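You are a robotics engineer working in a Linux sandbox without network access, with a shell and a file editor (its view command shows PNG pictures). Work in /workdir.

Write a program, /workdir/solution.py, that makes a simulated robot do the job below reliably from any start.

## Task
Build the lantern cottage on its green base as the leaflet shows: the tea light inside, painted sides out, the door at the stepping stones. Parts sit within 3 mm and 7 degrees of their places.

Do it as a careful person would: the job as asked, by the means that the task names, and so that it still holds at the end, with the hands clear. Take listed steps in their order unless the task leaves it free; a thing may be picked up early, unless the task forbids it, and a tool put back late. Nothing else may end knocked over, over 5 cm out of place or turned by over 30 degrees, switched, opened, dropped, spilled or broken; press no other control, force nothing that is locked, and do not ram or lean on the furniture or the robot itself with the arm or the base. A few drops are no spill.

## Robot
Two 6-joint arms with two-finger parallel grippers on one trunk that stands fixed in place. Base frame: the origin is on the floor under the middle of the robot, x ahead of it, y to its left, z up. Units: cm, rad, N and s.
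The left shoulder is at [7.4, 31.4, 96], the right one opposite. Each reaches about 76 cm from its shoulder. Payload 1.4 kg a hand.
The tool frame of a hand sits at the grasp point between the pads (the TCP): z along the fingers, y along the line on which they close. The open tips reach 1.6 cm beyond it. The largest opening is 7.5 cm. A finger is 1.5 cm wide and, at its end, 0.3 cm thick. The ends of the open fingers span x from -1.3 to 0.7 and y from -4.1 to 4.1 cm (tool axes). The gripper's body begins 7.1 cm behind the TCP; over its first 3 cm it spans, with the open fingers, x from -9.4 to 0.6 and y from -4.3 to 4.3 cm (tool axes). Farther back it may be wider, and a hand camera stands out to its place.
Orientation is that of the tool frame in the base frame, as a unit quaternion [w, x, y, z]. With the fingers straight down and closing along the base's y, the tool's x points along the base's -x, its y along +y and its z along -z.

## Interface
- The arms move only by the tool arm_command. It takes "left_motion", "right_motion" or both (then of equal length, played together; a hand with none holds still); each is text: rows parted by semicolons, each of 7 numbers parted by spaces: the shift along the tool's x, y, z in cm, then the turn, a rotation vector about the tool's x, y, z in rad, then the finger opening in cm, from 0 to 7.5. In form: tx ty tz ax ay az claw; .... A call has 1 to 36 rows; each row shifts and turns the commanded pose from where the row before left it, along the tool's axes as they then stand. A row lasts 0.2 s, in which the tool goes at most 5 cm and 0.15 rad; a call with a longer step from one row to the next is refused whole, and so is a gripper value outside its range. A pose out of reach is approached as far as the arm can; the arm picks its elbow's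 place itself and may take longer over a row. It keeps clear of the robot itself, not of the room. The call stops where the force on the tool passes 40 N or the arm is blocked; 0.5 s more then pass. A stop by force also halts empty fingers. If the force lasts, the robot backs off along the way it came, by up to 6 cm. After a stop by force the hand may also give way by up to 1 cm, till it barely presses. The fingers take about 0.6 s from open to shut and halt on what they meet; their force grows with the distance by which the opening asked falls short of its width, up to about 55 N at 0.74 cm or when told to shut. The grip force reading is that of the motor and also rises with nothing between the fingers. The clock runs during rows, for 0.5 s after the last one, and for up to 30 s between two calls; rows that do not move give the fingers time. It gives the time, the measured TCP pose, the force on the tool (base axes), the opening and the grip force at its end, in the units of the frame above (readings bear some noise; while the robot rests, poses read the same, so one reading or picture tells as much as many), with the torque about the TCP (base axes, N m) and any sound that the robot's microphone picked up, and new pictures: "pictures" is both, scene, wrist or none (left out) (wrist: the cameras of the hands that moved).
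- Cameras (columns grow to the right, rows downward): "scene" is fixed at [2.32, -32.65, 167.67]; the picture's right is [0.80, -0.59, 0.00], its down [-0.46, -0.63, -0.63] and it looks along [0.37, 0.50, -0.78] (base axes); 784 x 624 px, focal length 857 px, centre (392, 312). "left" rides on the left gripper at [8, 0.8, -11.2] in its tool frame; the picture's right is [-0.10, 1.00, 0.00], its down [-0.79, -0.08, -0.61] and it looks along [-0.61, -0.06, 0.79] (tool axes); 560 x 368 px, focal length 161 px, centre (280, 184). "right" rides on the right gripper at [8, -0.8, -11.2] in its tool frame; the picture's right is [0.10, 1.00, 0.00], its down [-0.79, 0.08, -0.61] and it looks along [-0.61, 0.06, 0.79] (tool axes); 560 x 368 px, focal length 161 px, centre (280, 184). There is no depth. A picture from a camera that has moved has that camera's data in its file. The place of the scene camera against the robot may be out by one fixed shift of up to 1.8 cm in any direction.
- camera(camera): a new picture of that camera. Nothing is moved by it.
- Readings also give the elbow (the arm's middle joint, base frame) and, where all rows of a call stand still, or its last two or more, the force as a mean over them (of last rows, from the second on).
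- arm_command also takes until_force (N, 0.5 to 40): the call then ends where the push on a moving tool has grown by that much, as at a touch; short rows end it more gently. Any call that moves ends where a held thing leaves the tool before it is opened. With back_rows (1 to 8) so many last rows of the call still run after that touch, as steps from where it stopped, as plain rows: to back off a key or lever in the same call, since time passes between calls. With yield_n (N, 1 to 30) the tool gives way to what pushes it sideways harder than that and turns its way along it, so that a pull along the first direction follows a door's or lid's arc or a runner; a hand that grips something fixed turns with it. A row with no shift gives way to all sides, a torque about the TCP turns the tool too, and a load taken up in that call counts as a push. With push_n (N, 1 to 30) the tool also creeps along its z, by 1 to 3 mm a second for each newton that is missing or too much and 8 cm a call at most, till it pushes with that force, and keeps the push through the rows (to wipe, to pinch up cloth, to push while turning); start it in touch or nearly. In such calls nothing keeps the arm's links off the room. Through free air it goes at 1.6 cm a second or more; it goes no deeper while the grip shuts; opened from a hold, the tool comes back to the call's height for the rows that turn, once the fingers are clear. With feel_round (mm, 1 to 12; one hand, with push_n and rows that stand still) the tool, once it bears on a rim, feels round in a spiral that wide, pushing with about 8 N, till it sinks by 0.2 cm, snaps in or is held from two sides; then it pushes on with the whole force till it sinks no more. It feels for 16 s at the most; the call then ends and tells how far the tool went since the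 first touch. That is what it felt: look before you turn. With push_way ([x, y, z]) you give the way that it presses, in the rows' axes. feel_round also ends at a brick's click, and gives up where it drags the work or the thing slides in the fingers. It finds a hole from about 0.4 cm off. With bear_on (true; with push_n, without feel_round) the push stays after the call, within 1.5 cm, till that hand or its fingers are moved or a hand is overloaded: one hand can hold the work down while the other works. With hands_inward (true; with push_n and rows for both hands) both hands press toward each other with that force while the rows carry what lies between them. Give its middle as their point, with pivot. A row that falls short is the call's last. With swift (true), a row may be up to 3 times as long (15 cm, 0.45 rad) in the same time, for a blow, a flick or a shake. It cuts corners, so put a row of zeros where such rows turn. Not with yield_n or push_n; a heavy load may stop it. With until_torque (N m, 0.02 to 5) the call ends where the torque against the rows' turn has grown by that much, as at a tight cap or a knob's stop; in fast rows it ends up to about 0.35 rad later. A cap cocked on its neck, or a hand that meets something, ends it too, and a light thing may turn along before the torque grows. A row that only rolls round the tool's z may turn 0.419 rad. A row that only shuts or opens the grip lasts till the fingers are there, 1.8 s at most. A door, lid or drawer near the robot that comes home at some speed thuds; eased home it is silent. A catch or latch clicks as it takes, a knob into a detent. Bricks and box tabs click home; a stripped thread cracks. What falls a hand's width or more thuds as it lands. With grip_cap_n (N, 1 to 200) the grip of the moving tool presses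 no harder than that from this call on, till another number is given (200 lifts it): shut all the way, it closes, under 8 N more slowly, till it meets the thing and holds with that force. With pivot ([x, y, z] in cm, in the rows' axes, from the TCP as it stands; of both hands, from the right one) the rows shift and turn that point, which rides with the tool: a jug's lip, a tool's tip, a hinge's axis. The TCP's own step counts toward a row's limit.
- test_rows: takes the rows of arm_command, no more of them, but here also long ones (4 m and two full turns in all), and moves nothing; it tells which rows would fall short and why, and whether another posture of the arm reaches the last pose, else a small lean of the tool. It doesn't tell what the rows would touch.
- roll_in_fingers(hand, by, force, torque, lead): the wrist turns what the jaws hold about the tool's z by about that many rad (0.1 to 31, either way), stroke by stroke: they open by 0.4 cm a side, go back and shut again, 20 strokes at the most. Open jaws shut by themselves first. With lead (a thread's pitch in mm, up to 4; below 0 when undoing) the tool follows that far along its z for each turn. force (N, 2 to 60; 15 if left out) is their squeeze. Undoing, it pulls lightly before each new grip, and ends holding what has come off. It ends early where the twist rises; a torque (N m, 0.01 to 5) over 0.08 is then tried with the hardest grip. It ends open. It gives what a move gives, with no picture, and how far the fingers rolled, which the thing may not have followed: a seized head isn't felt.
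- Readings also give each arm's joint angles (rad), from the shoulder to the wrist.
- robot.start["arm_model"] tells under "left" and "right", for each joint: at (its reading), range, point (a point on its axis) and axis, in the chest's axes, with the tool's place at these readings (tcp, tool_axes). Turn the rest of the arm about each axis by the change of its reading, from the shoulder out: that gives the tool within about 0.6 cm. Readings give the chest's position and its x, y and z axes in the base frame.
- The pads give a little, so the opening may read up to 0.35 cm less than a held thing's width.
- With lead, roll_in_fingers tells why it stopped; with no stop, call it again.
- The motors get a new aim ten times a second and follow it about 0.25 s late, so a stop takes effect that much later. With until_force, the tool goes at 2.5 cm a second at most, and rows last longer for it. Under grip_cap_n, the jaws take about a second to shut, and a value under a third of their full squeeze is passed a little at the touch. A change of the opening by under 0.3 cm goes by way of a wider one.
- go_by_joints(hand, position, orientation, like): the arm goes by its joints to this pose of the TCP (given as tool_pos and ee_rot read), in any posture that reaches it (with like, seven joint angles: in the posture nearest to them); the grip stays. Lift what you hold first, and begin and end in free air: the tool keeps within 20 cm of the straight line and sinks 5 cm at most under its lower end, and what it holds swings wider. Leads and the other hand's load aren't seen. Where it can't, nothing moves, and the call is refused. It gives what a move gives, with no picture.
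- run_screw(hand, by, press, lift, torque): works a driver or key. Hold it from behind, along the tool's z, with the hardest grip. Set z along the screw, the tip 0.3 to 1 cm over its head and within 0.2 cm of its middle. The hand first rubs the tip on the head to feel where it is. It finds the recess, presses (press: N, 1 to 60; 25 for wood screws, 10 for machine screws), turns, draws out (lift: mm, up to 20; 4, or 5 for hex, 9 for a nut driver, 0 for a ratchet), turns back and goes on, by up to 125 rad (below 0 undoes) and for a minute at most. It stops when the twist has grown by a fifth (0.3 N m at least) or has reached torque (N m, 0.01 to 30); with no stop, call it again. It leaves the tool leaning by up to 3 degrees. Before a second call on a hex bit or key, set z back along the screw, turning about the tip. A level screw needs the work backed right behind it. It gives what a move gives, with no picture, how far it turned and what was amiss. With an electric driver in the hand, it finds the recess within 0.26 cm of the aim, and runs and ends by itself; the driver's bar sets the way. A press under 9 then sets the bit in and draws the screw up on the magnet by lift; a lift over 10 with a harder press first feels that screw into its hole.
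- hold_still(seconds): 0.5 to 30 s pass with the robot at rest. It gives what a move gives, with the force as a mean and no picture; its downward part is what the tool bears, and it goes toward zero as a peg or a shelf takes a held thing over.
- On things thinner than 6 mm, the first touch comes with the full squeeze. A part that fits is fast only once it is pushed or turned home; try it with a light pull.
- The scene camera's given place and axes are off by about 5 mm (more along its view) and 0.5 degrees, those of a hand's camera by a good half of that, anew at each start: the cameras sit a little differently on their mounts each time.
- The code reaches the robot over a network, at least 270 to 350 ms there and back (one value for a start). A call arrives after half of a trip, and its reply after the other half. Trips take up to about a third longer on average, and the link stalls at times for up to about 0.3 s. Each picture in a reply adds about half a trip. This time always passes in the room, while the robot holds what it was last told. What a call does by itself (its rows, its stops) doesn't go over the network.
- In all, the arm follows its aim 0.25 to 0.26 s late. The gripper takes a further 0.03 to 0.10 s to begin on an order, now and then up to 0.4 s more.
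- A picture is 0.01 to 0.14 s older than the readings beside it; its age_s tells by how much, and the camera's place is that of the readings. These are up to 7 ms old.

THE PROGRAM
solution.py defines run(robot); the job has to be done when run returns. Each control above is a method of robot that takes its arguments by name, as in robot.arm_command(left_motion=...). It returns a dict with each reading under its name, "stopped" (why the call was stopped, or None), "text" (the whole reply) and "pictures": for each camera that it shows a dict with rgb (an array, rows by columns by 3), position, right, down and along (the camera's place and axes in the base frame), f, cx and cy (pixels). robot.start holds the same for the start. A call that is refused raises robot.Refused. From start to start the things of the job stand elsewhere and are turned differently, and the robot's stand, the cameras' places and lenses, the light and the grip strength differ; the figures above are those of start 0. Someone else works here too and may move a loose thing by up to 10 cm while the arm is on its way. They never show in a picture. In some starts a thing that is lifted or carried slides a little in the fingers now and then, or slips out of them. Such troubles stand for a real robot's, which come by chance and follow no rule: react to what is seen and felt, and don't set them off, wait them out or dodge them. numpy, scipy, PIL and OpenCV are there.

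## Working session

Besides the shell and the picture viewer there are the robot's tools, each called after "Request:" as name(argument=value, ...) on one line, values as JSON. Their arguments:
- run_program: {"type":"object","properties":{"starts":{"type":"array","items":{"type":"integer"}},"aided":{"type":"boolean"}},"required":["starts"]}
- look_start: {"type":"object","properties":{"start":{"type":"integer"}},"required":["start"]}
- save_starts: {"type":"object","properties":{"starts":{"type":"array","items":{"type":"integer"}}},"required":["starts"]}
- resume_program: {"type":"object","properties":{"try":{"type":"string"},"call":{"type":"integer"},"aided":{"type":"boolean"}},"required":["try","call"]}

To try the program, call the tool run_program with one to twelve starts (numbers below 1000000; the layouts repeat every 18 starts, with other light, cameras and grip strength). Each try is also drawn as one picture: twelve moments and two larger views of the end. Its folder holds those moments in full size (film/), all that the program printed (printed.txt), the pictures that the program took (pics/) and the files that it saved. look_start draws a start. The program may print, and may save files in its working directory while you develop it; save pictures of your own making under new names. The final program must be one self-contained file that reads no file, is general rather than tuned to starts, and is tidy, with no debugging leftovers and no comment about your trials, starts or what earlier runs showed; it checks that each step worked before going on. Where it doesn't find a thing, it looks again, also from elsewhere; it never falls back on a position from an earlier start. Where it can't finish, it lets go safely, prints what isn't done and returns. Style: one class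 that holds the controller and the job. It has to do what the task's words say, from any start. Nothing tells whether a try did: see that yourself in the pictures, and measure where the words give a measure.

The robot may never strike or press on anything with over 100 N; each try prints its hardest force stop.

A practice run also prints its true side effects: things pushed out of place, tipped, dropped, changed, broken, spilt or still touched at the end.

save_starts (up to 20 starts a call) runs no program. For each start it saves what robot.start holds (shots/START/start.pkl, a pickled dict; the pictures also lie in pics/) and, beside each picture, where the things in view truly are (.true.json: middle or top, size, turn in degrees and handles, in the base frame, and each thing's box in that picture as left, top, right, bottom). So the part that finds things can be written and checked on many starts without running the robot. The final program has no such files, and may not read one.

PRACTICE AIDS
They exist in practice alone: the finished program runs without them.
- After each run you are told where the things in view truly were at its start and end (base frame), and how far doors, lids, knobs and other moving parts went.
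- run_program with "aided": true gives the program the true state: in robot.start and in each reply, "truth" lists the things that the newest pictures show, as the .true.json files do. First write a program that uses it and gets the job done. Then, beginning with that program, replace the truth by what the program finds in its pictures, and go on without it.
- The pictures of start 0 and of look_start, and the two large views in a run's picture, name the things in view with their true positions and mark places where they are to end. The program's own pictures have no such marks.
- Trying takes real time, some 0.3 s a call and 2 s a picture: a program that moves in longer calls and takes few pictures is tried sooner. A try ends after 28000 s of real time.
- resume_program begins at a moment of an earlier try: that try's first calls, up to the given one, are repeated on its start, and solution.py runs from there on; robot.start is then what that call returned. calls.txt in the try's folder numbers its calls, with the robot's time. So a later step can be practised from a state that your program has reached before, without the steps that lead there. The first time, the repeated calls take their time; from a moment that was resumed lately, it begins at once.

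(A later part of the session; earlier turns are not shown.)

View /workdir/tmp/w.png

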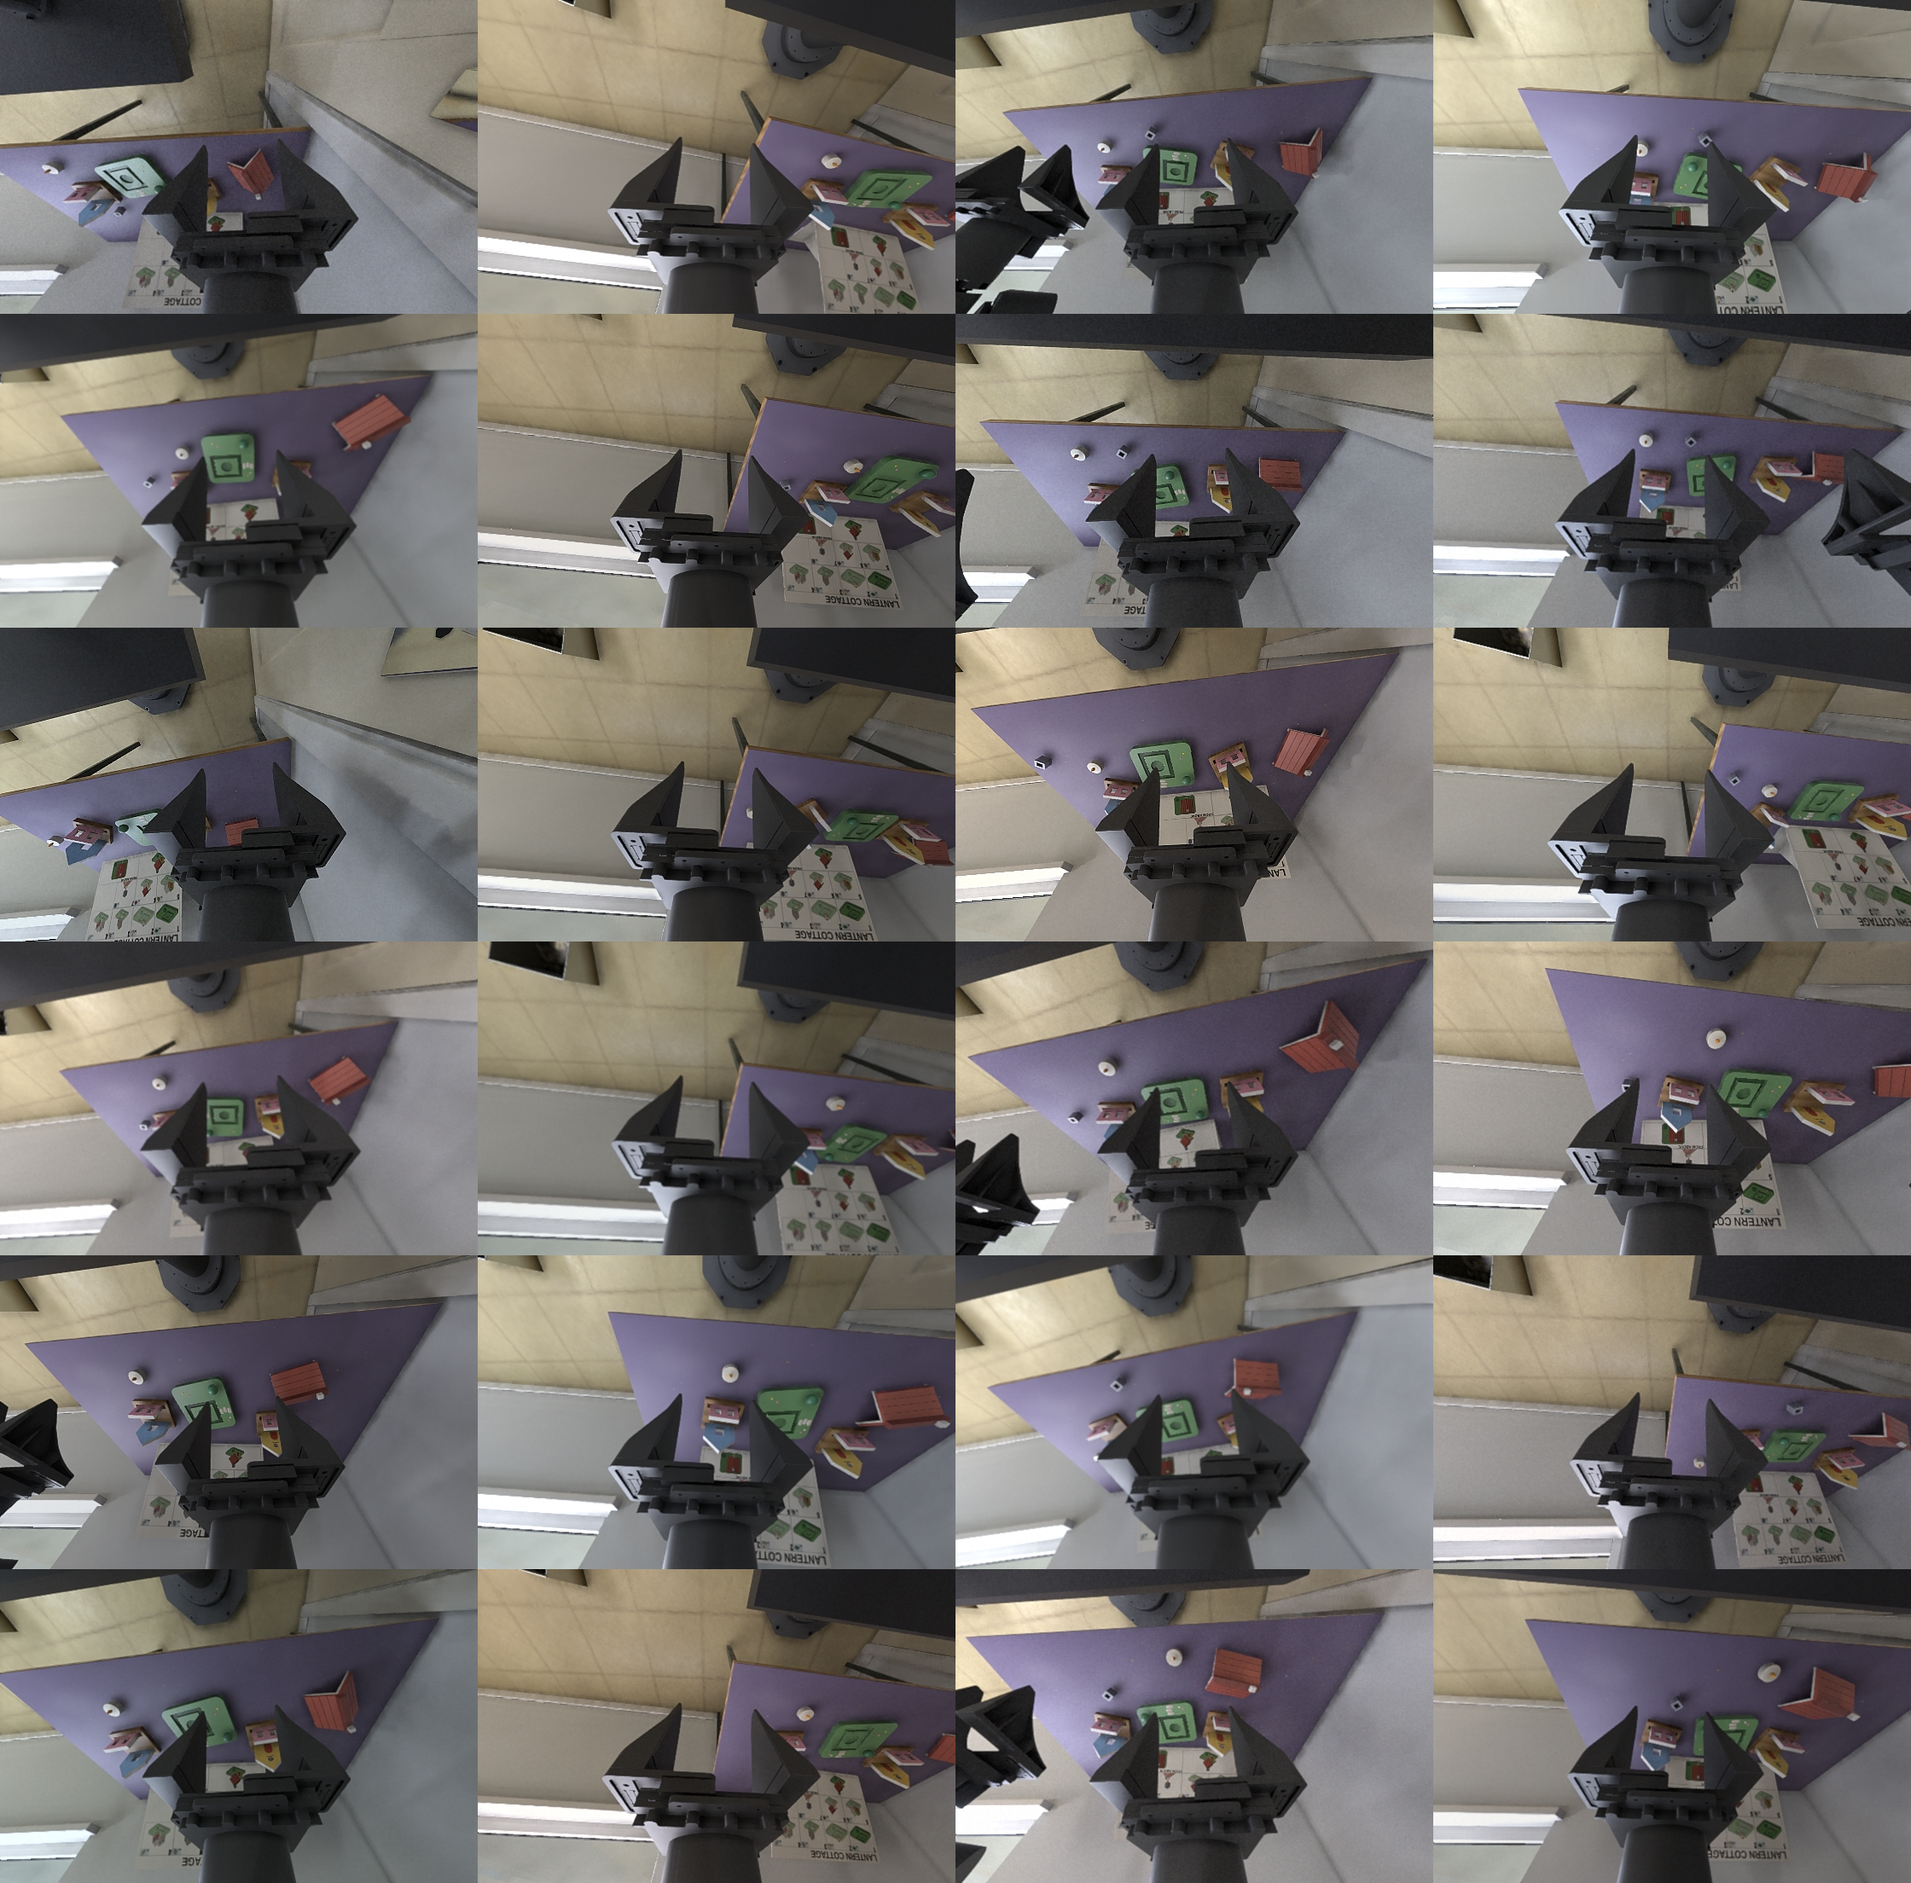

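```bash
cd /workdir; cat > tmp/k0.py <<'E'
import pickle, numpy as np
from scipy.spatial.transform import Rotation as R
np.set_printoptions(precision=3,suppress=True,linewidth=150)
for s in [0,1,5]:
  d=pickle.load(open(f'shots/{s}/start.pkl','rb'))
  for h in ['left','right']:
    m=d['arm_model'][h]
    at=np.array(m['at']);P=np.array(m['point']);A=np.array(m['axis'])
    tcp=np.array(m['tcp']);T=np.array(m['tool_axes']).T
    # bring to q=[0,0,0,pi/2,pi/2,pi/2,0]
    q=np.array([0,0,0,np.pi/2,np.pi/2,np.pi/2,0])
    for j in [6,5,4,3,1,0]:
        r=R.from_rotvec(A[j]/np.linalg.norm(A[j])*(q[j]-at[j])).as_matrix()
        for k in range(j+1,7):
            P[k]=P[j]+r@(P[k]-P[j]);A[k]=r@A[k]
        tcp=P[j]+r@(tcp-P[j]);T=r@T
    print(s,h);print(np.c_[P,A]);print(tcp);print(T)
E
python3 tmp/k0.py
```

```text
0 left
[[ 6.    30.    -4.09   0.     0.    -1.   ]
 [ 8.001 29.993  0.     0.     1.     0.   ]
 [ 8.001 29.993  0.     0.     0.     0.   ]
 [ 7.996 29.998 26.396  0.     1.     0.   ]
 [32.497 30.001 32.401  0.     1.     0.   ]
 [36.453 30.001 24.999  1.    -0.     0.   ]
 [32.5   30.003 21.471 -0.    -0.     1.   ]]
[28.099 30.005  8.373]
[[-1. -0.  0.]
 [-0.  1.  0.]
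 [-0.  0. -1.]]
0 right
[[  6.    -30.     -4.09    0.      0.      1.   ]
 [  7.997 -29.996   0.      0.      1.      0.   ]
 [  7.997 -29.996   0.      0.      0.      0.   ]
 [  8.    -30.001  26.405   0.      1.      0.   ]
 [ 32.507 -30.002  32.404   0.      1.      0.   ]
 [ 36.45  -29.997  25.001  -1.      0.      0.   ]
 [ 32.504 -29.996  21.474  -0.      0.     -1.   ]]
[ 28.102 -30.001   8.37 ]
[[-1.  0. -0.]
 [-0.  1.  0.]
 [ 0.  0. -1.]]
1 left
[[ 6.    30.    -4.09   0.     0.    -1.   ]
 [ 7.997 30.001  0.    -0.     1.     0.   ]
 [ 7.997 30.001  0.     0.     0.     0.   ]
 [ 8.    30.001 26.4   -0.     1.     0.   ]
 [32.503 29.999 32.397 -0.     1.     0.   ]
 [36.455 29.998 25.     1.     0.    -0.   ]
 [32.5   30.004 21.467  0.     0.     1.   ]]
[28.097 30.003  8.374]
[[-1. -0. -0.]
 [-0.  1. -0.]
 [ 0. -0. -1.]]
1 right
[[  6.    -30.     -4.09    0.      0.      1.   ]
 [  7.994 -29.998   0.     -0.      1.      0.   ]
 [  7.994 -29.998   0.      0.      0.      0.   ]
 [  8.003 -29.994  26.4    -0.      1.     -0.   ]
 [ 32.499 -30.     32.401  -0.      1.     -0.   ]
 [ 36.446 -29.998  24.996  -1.      0.      0.   ]
 [ 32.505 -30.     21.471  -0.     -0.     -1.   ]]
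[ 28.096 -30.008   8.374]
[[-1. -0. -0.]
 [-0.  1. -0.]
 [ 0. -0. -1.]]
5 left
[[ 6.    30.    -4.09   0.     0.    -1.   ]
 [ 8.001 29.997 -0.     0.     1.     0.   ]
 [ 8.001 29.997 -0.     0.     0.     0.   ]
 [ 7.998 29.996 26.396  0.     1.     0.   ]
 [32.504 29.997 32.405  0.     1.     0.   ]
 [36.449 30.002 24.997  1.    -0.    -0.   ]
 [32.5   29.995 21.473 -0.     0.     1.   ]]
[28.096 29.997  8.369]
[[-1.  0.  0.]
 [ 0.  1. -0.]
 [-0.  0. -1.]]
5 right
[[  6.    -30.     -4.09    0.      0.      1.   ]
 [  8.004 -29.998   0.     -0.      1.      0.   ]
 [  8.004 -29.998   0.      0.      0.      0.   ]
 [  7.998 -29.995  26.396  -0.      1.      0.   ]
 [ 32.494 -29.998  32.399  -0.      1.      0.   ]
 [ 36.451 -30.001  25.003  -1.     -0.     -0.   ]
 [ 32.504 -30.001  21.469   0.      0.     -1.   ]]
[ 28.1   -29.992   8.375]
[[-1. -0.  0.]
 [-0.  1.  0.]
 [-0. -0. -1.]]
```

```bash
mkdir -p /workdir/dev; cd /workdir; cat > dev/kin.py <<'E'
import numpy as np
from scipy.spatial.transform import Rotation as Rot
np.set_printoptions(precision=2,suppress=True,linewidth=170)
SIDE={'left':1,'right':-1}
def trans(x,y,z):
    T=np.eye(4);T[:3,3]=(x,y,z);return T
def rot(axis,a):
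    T=np.eye(4);c,s=np.cos(a),np.sin(a);i,j={'x':(1,2),'y':(2,0),'z':(0,1)}[axis]
    T[i,i]=T[j,j]=c;T[i,j]=-s;T[j,i]=s;return T
def inv(T):
    U=np.eye(4);U[:3,:3]=T[:3,:3].T;U[:3,3]=-U[:3,:3]@T[:3,3];return U
FLIP=np.diag([-1.,1,-1,1])
def canon(h,q):
    s=SIDE[h];return np.array([-s*q[0],q[1],q[3],q[4],s*(q[5]-np.pi/2),s*q[6]])
def fk(h,a):
    return (trans(6,30*SIDE[h],96)@rot('z',a[0])@trans(2,0,0)@rot('y',a[1])@trans(0,0,26.4)@rot('y',a[2]-np.pi/2)@trans(24.5,0,6)
      @rot('y',a[3]-np.pi/2)@trans(0,0,-7.4)@rot('x',a[4])@rot('z',a[5])@trans(-4.4,0,-16.63)@FLIP)
L1,L2,BEND=26.4,np.hypot(24.5,6),np.arctan2(6,24.5)
def ik(h,T):
    T=np.asarray(T);R=T[...,:3,:3];p=T[...,:3,3]
    w=p-4.4*R[...,0]-16.63*R[...,2]-np.array([6,30*SIDE[h],96])
    a0=np.arctan2(w[...,1],w[...,0]);c,s=np.cos(a0),np.sin(a0)
    z=R[...,2];zr=c*z[...,0]+s*z[...,1];zt=-s*z[...,0]+c*z[...,1]
    a5=np.arcsin(np.clip(zt,-1,1));pitch=np.arctan2(-z[...,2],zr)
    r=np.hypot(w[...,0],w[...,1])-2-7.4*np.cos(pitch);u=w[...,2]+7.4*np.sin(pitch)
    d=np.hypot(r,u);e=np.arccos(np.clip((d*d-L1*L1-L2*L2)/(2*L1*L2),-1,1))
    q1=np.arctan2(r,u)-np.arctan2(L2*np.sin(e),L1+L2*np.cos(e));q3=e+BEND;q4=pitch-q1-q3+np.pi/2
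    fwd=np.stack([c*np.sin(pitch),s*np.sin(pitch),np.cos(pitch)],-1)
    a6=np.arctan2((fwd*-R[...,1]).sum(-1),(fwd*-R[...,0]).sum(-1))
    return np.stack([a0,q1,q3,q4,a5,a6],-1),L1+L2-d
def pose(r,h):
    T=np.eye(4);q=r[h+'_ee_rot'];T[:3,:3]=Rot.from_quat([*q[1:],q[0]]).as_matrix();T[:3,3]=r[h+'_tool_pos'];return T
def down(x,y,z,yaw=0,tilt=0,roll=0):
    return trans(x,y,z)@rot('z',np.radians(yaw))@rot('x',np.radians(roll))@rot('y',-np.radians(tilt))@FLIP
def delta(A,B):
    D=inv(A)@B;return np.r_[D[:3,3],Rot.from_matrix(D[:3,:3]).as_rotvec()]
def step(d):
    T=np.eye(4);T[:3,3]=d[:3];T[:3,:3]=Rot.from_rotvec(d[3:6]).as_matrix();return T
E
cat > tmp/k1.py <<'E'
import sys;sys.path.insert(0,'dev')
from kin import *
import pickle
for s in range(3):
    d=pickle.load(open(f'shots/{s}/start.pkl','rb'))
    for h in SIDE:
        a=canon(h,d[h+'_joint angles']);print(delta(fk(h,a),pose(d,h)), ik(h,pose(d,h))[0]-a)
rng=np.random.default_rng(0)
for i in range(5):
    a=np.array([0,.7,1.2,.8,0,0])+rng.uniform(-.7,.7,6)*[1,1,1,1,1,2.5];print(ik('left',fk('left',a))[0]-a)
for z in [76,80,84,88,92,96,100]:
  out=[]
  for yaw,tilt,roll in [(0,0,0),(0,15,0),(0,30,0),(0,45,0),(90,0,0),(90,0,-5),(90,0,-10),(90,30,0),(90,-30,0)]:
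    best=0
    for x in np.arange(30,90,.25):
        a,m=ik('left',down(x,30,z,yaw,tilt,roll))
        if m>0.1 and a[3]<1.53: best=x
    out.append(best-6)
  print(z,out)
E
python3 tmp/k1.py
```

```text
[ 0.08  0.01 -0.   -0.    0.   -0.  ] [ 0. -0.  0.  0.  0. -0.]
[ 0.01  0.    0.   -0.    0.    0.  ] [-0.  0. -0.  0.  0. -0.]
[ 0.01 -0.02 -0.04 -0.    0.    0.  ] [-0.  0. -0.  0.  0.  0.]
[ 0.   -0.    0.01 -0.    0.    0.  ] [-0.  0.  0. -0.  0.  0.]
[ 0.01  0.02  0.02  0.   -0.    0.  ] [ 0. -0.  0. -0. -0. -0.]
[-0.01 -0.01  0.01 -0.   -0.    0.  ] [-0. -0.  0. -0.  0.  0.]
[-0.  0. -0.  0.  0. -0.]
[-0.  0.  0. -0.  0.  0.]
[ 0. -0.  0. -0.  0.  0.]
[ 0.  0. -0.  0. -0.  0.]
[ 0.  0.  0. -0.  0.  0.]
76 [np.float64(48.75), np.float64(55.25), np.float64(61.5), np.float64(67.25), np.float64(53.0), np.float64(55.25), np.float64(57.25), np.float64(52.75), np.float64(51.0)]
80 [np.float64(48.25), np.float64(54.75), np.float64(61.0), np.float64(67.0), np.float64(52.5), np.float64(54.75), np.float64(56.75), np.float64(52.25), np.float64(51.0)]
84 [np.float64(47.5), np.float64(53.75), np.float64(60.5), np.float64(66.75), np.float64(51.75), np.float64(54.0), np.float64(56.0), np.float64(51.25), np.float64(50.25)]
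88 [np.float64(46.25), np.float64(52.75), np.float64(59.25), np.float64(65.75), np.float64(50.5), np.float64(52.75), np.float64(55.0), np.float64(49.5), np.float64(49.0)]
92 [np.float64(44.0), np.float64(51.25), np.float64(58.0), np.float64(64.75), np.float64(48.0), np.float64(51.0), np.float64(53.5), np.float64(47.0), np.float64(46.75)]
96 [np.float64(40.5), np.float64(49.25), np.float64(56.25), np.float64(63.25), np.float64(44.75), np.float64(48.25), np.float64(51.5), np.float64(42.75), np.float64(43.25)]
100 [np.float64(35.0), np.float64(46.5), np.float64(54.0), np.float64(61.25), np.float64(39.25), np.float64(44.25), np.float64(48.25), np.float64(35.0), np.float64(37.0)]
```

```bash
cd /workdir; cat > dev/rig.py <<'E'
import pickle,time
class Rig:
    def __init__(s,robot):
        s.r=robot;s.last=robot.start;s.log=[]
        s.cmd={h:pose(robot.start,h) for h in SIDE};s.grip={h:robot.start[h+'_gripper_width'] for h in SIDE}
        for h in SIDE: s.grip[h]=min(7.5,s.grip[h])
        s.log.append(('start',None,dict(s.cmd),robot.start))
    def send(s,h,Ts,grip=None,tag='',**kw):
        if grip is not None: s.grip[h]=grip
        while Ts:
            rows=[]
            for T in Ts[:36]:
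                d=np.round(delta(s.cmd[h],T),5);s.cmd[h]=s.cmd[h]@step(d);rows.append(' '.join('%.5f'%v for v in d)+' %.2f'%s.grip[h])
            Ts=Ts[36:]
            s.last=s.r.arm_command(**{h+'_motion':';'.join(rows)},**kw)
            s.log.append((tag,h,dict(s.cmd),s.last))
        return s.last
    def line(s,h,B,v=3.,w=.12,A=None):
        A=s.cmd[h] if A is None else A;d=delta(A,B);n=int(max(1,np.ceil(np.linalg.norm(d[:3])/v-1e-9),np.ceil(np.linalg.norm(d[3:])/w-1e-9)))
        return [A@step(d*(i+1)/n) for i in range(n)]
    def joints(s,h,B,v=3.,w=.12):
        a=ik(h,s.cmd[h])[0];b,m=ik(h,B)
        if m<0 or b[3]>1.536 or abs(b[5])>2.06: print('UNREACHABLE',b,m)
        for n in range(1,200):
            Ts=[s.cmd[h]]+[fk(h,a+(b-a)*(i+1)/n) for i in range(n)]
            ds=np.array([delta(Ts[i],Ts[i+1]) for i in range(n)])
            if np.linalg.norm(ds[:,:3],axis=1).max()<v and np.linalg.norm(ds[:,3:],axis=1).max()<w: return Ts[1:]
    def report(s,h,tag=''):
        M=pose(s.last,h);C=s.cmd[h]
        print(tag,'t',s.last['time_s'],'pos',M[:3,3],'err',M[:3,3]-C[:3,3],'dq mrad',np.round(1000*(ik(h,M)[0]-ik(h,C)[0])),'F',s.last[h+'_wrist_force'],s.last['stopped'] or '')
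    def pic(s,c,tag=''):
        r=s.r.camera(camera=c);s.log.append((tag,c,dict(s.cmd),r));return r
    def save(s,n='log.pkl'):
        pickle.dump(s.log,open(n,'wb'))
E
cat > dev/e1.py <<'E'
def run(robot):
    g=Rig(robot);h='left'
    print(robot.start.keys());print(robot.start.get('truth'))
    try:
        for i in range(3):
            g.send(h,[g.cmd[h]]*2);g.report(h,'still')
        print(g.last['text'])
        T=down(42,10,92,0,10)
        g.send(h,g.joints(h,T));g.report(h,'go')
        for i in range(2):
            g.send(h,[g.cmd[h]]*2);g.report(h,'still')
        for ax in range(3):
            for sg in [1,1,1,1,1,1,-1,-1,-1,-1,-1,-1,-1,-1,-1,-1,-1,-1,1,1,1,1,1,1]:
                d=np.zeros(3);d[ax]=.2*sg
                g.send(h,[trans(*d)@g.cmd[h]]);g.report(h,'ax%d %d'%(ax,sg))
        r=g.pic('left');print(r['text']);print(r.keys())
        for x,y,z,yaw,tilt,roll in [(52,9,90,0,15,0),(56,9,84,0,10,0),(54,8,82,-60,0,0),(52,8,86,-110,0,-5),(50,12,90,45,0,0),(48,12,84,60,0,0),(44,9,92,0,5,0),
             (42,25,92,0,5,0),(44,25,85,0,5,0),(48,25,90,0,10,0),(53,25,91,0,20,0),(52,27,91,90,0,-5),(52,25,91,-90,0,5),(54,40,92,0,25,0),(56,42,87,0,25,0),(54,42,90,-70,0,10),(54,42,90,90,0,-10),(40,40,94,0,0,0)]:
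            g.send(h,g.joints(h,down(x,y,z,yaw,tilt,roll)),pictures='wrist',tag='view');g.report(h,'view')
        h='right'
        for x,y,z,yaw,tilt,roll in [(40,-25,92,0,0,0),(52,-30,84,0,12,0),(50,-31,82,60,0,0),(56,-25,84,0,25,0),(60,-24,82,0,30,0),(48,-22,92,0,15,0),(50,-13,92,0,20,0),(50,-12,92,60,0,0),(46,-10,90,-40,20,0),(44,-8,88,-20,10,0),(42,-10,92,0,10,0)]:
            g.send(h,g.joints(h,down(x,y,z,yaw,tilt,roll)),pictures='wrist',tag='view');g.report(h,'view')
        for w in [5,3,1.2,0]:
            g.send(h,[g.cmd[h]]*5,grip=w,pictures='wrist',tag='grip');print(g.last[h+'_gripper_width'],g.last[h+'_grasp_force'])
        g.pic('scene')
    finally:
        g.save()
E
cat dev/kin.py dev/rig.py dev/e1.py > solution.py
```

```text
(no output)
```

Request:
run_program(starts=[4], aided=true)

```text
start 4: the program ran to its end; ended at 177 s after 113 calls; force stops 0; side effects: none; picture: runs/003_start4/film.png
truly, at the start (base frame, cm): cottage base middle [53.7, 8.5, 76.1], turned -86.0 degrees; door gable middle [56.7, 25.1, 80.0], turned -90.0 degrees; cottage wall middle [49.7, 25.0, 77.7], turned -90.0 degrees; window gable middle [54.0, -14.9, 80.0], turned -127.0 degrees; cottage wall middle [48.4, -10.7, 77.7], turned -127.0 degrees; cottage roof middle [62.0, 41.9, 78.5], turned -174.0 degrees; chimney middle [62.5, -23.9, 75.4], turned 97.0 degrees; electric tea light middle [52.3, -30.8, 75.8], turned 31.0 degrees; door lever middle [13.9, 62.2, 102.1], turned to -0.0 degrees (shut 0.0, open 40.0); slotted stand middle [53.2, 25.0, 74.8], turned -90.0 degrees; door middle [-15.0, 62.2, 99.9], turned to 0.0 degrees (shut 0.0, open 100.0)
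truly, at the end (base frame, cm): cottage base middle [53.7, 8.5, 76.1], turned -86.0 degrees; door gable middle [56.7, 25.1, 80.0], turned -90.0 degrees; cottage wall middle [49.7, 25.0, 77.7], turned -90.0 degrees; window gable middle [54.0, -14.9, 80.0], turned -127.0 degrees; cottage wall middle [48.4, -10.7, 77.7], turned -127.0 degrees; cottage roof middle [62.0, 41.9, 78.5], turned -174.0 degrees; chimney middle [62.5, -23.9, 75.4], turned 97.0 degrees; electric tea light middle [46.2, -28.1, 75.8], turned 39.0 degrees; slotted stand middle [51.2, -12.8, 74.8], turned -127.0 degrees; slotted stand middle [53.2, 25.0, 74.8], turned -90.0 degrees; leaflet middle [78.6, -5.0, 87.3], turned -83.0 degrees
truly, parts that move: door lever turns from 0 (shut) to 40 (open) degrees: -0 at the start, -0 to -0 on the way, -0 at the end; door turns from 0 (shut) to 100 (open) degrees: 0 at the start, 0 to 0 on the way, 0 at the end
 175.] F [-2.1, 0.8, -0.5] 
view t 112.0 pos [49.91 25.5  90.47] err [-3.09  0.5  -0.53] dq mrad [  -4. -146.  255. -123.   61.  160.] F [0.5, -1.2, 0.6] 
view t 115.8 pos [48.64 27.51 89.99] err [-3.36  0.51 -1.01] dq mrad [   6. -182.  331. -167.   20.  149.] F [2.4, -0.2, -0.3] 
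view t 122.2 pos [48.98 25.62 90.25] err [-3.02  0.62 -0.75] dq mrad [  -3. -128.  243. -136.   20.  171.] F [-2.6, 0.1, -0.6] 
view t 126.0 pos [48.56 40.61 90.93] err [-5.44  0.61 -1.07] dq mrad [  31. -224.  392. -193.   56.  114.] F [0.0, 0.7, 0.1] 
view t 127.5 pos [50.15 42.9  86.38] err [-5.85  0.9  -0.62] dq mrad [  42. -232.  418. -214.   51.  110.] F [-3.3, -1.2, 0.0] 
view t 130.7 pos [48.24 42.65 89.32] err [-5.76  0.65 -0.68] dq mrad [  32. -231.  412. -201.   16.  138.] F [2.3, 0.4, 0.7] 
view t 136.6 pos [48.37 42.6  89.09] err [-5.63  0.6  -0.91] dq mrad [  54. -279.  506. -251.   14.  100.] F [0.0, 0.6, -1.9] 
view t 140.4 pos [34.91 38.54 92.87] err [-5.09 -1.46 -1.13] dq mrad [  21. -219.  346. -150.   -9.  147.] F [-0.1, 0.0, -0.3] 
view t 143.4 pos [ 39.79 -25.07  92.03] err [-0.21 -0.07  0.03] dq mrad [-3. -3.  5.  4.  5.  3.] F [0.2, 0.6, -0.2] 
view t 145.6 pos [ 51.74 -30.05  84.32] err [-0.26 -0.05  0.32] dq mrad [ -0. -15.  14.   0.  -2.   1.] F [-3.2, 0.2, -1.1] 
view t 148.4 pos [ 50.21 -31.09  82.27] err [ 0.21 -0.09  0.27] dq mrad [ -2.  -9.   4. -10.  -2.  -3.] F [-3.9, -0.5, -0.2] 
view t 151.5 pos [ 55.9  -25.19  83.68] err [-0.1  -0.19 -0.32] dq mrad [-3.  7. -2.  4. -1.  7.] F [0.5, -0.2, -0.2] 
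view t 152.9 pos [ 59.89 -24.2   82.12] err [-0.11 -0.2   0.12] dq mrad [-3. -4.  1.  6.  1.  5.] F [-3.0, -0.3, 0.7] 
view t 155.2 pos [ 48.01 -22.06  91.79] err [ 0.01 -0.06 -0.21] dq mrad [ 0.  3.  4. -5. -3.  4.] F [1.8, -0.1, 0.0] 
view t 157.0 pos [ 49.8  -13.13  92.14] err [-0.2  -0.13  0.14] dq mrad [ -2. -11.  12.  -1.   4.   7.] F [-2.5, -1.5, -1.3] 
UNREACHABLE [0.44 1.18 0.24 1.72 0.   0.61] -1.3946914074080325
view t 159.8 pos [ 49.3  -12.62  91.35] err [ 0.47 -0.07 -0.12] dq mrad [  -9. -140.  278. -192.  -25. -152.] F [1.1, 0.7, 0.4] 
view t 164.1 pos [46.86 -9.58 89.73] err [ 0.86  0.42 -0.27] dq mrad [   8.   22.  -23.   10.  -35. -168.] F [0.7, 0.6, 1.4] 
view t 165.9 pos [45.36 -7.52 88.07] err [1.36 0.48 0.07] dq mrad [   2.    3.   -8.  -27.  -43. -160.] F [1.2, 1.7, -0.3] 
view t 167.5 pos [42.94 -9.15 91.64] err [ 0.94  0.85 -0.36] dq mrad [  14.   -2.   17.  -52.  -55. -169.] F [2.3, 1.4, 1.0] 
5.0 0.1
3.0 0.0
1.18 0.1
0.0 42.1
```

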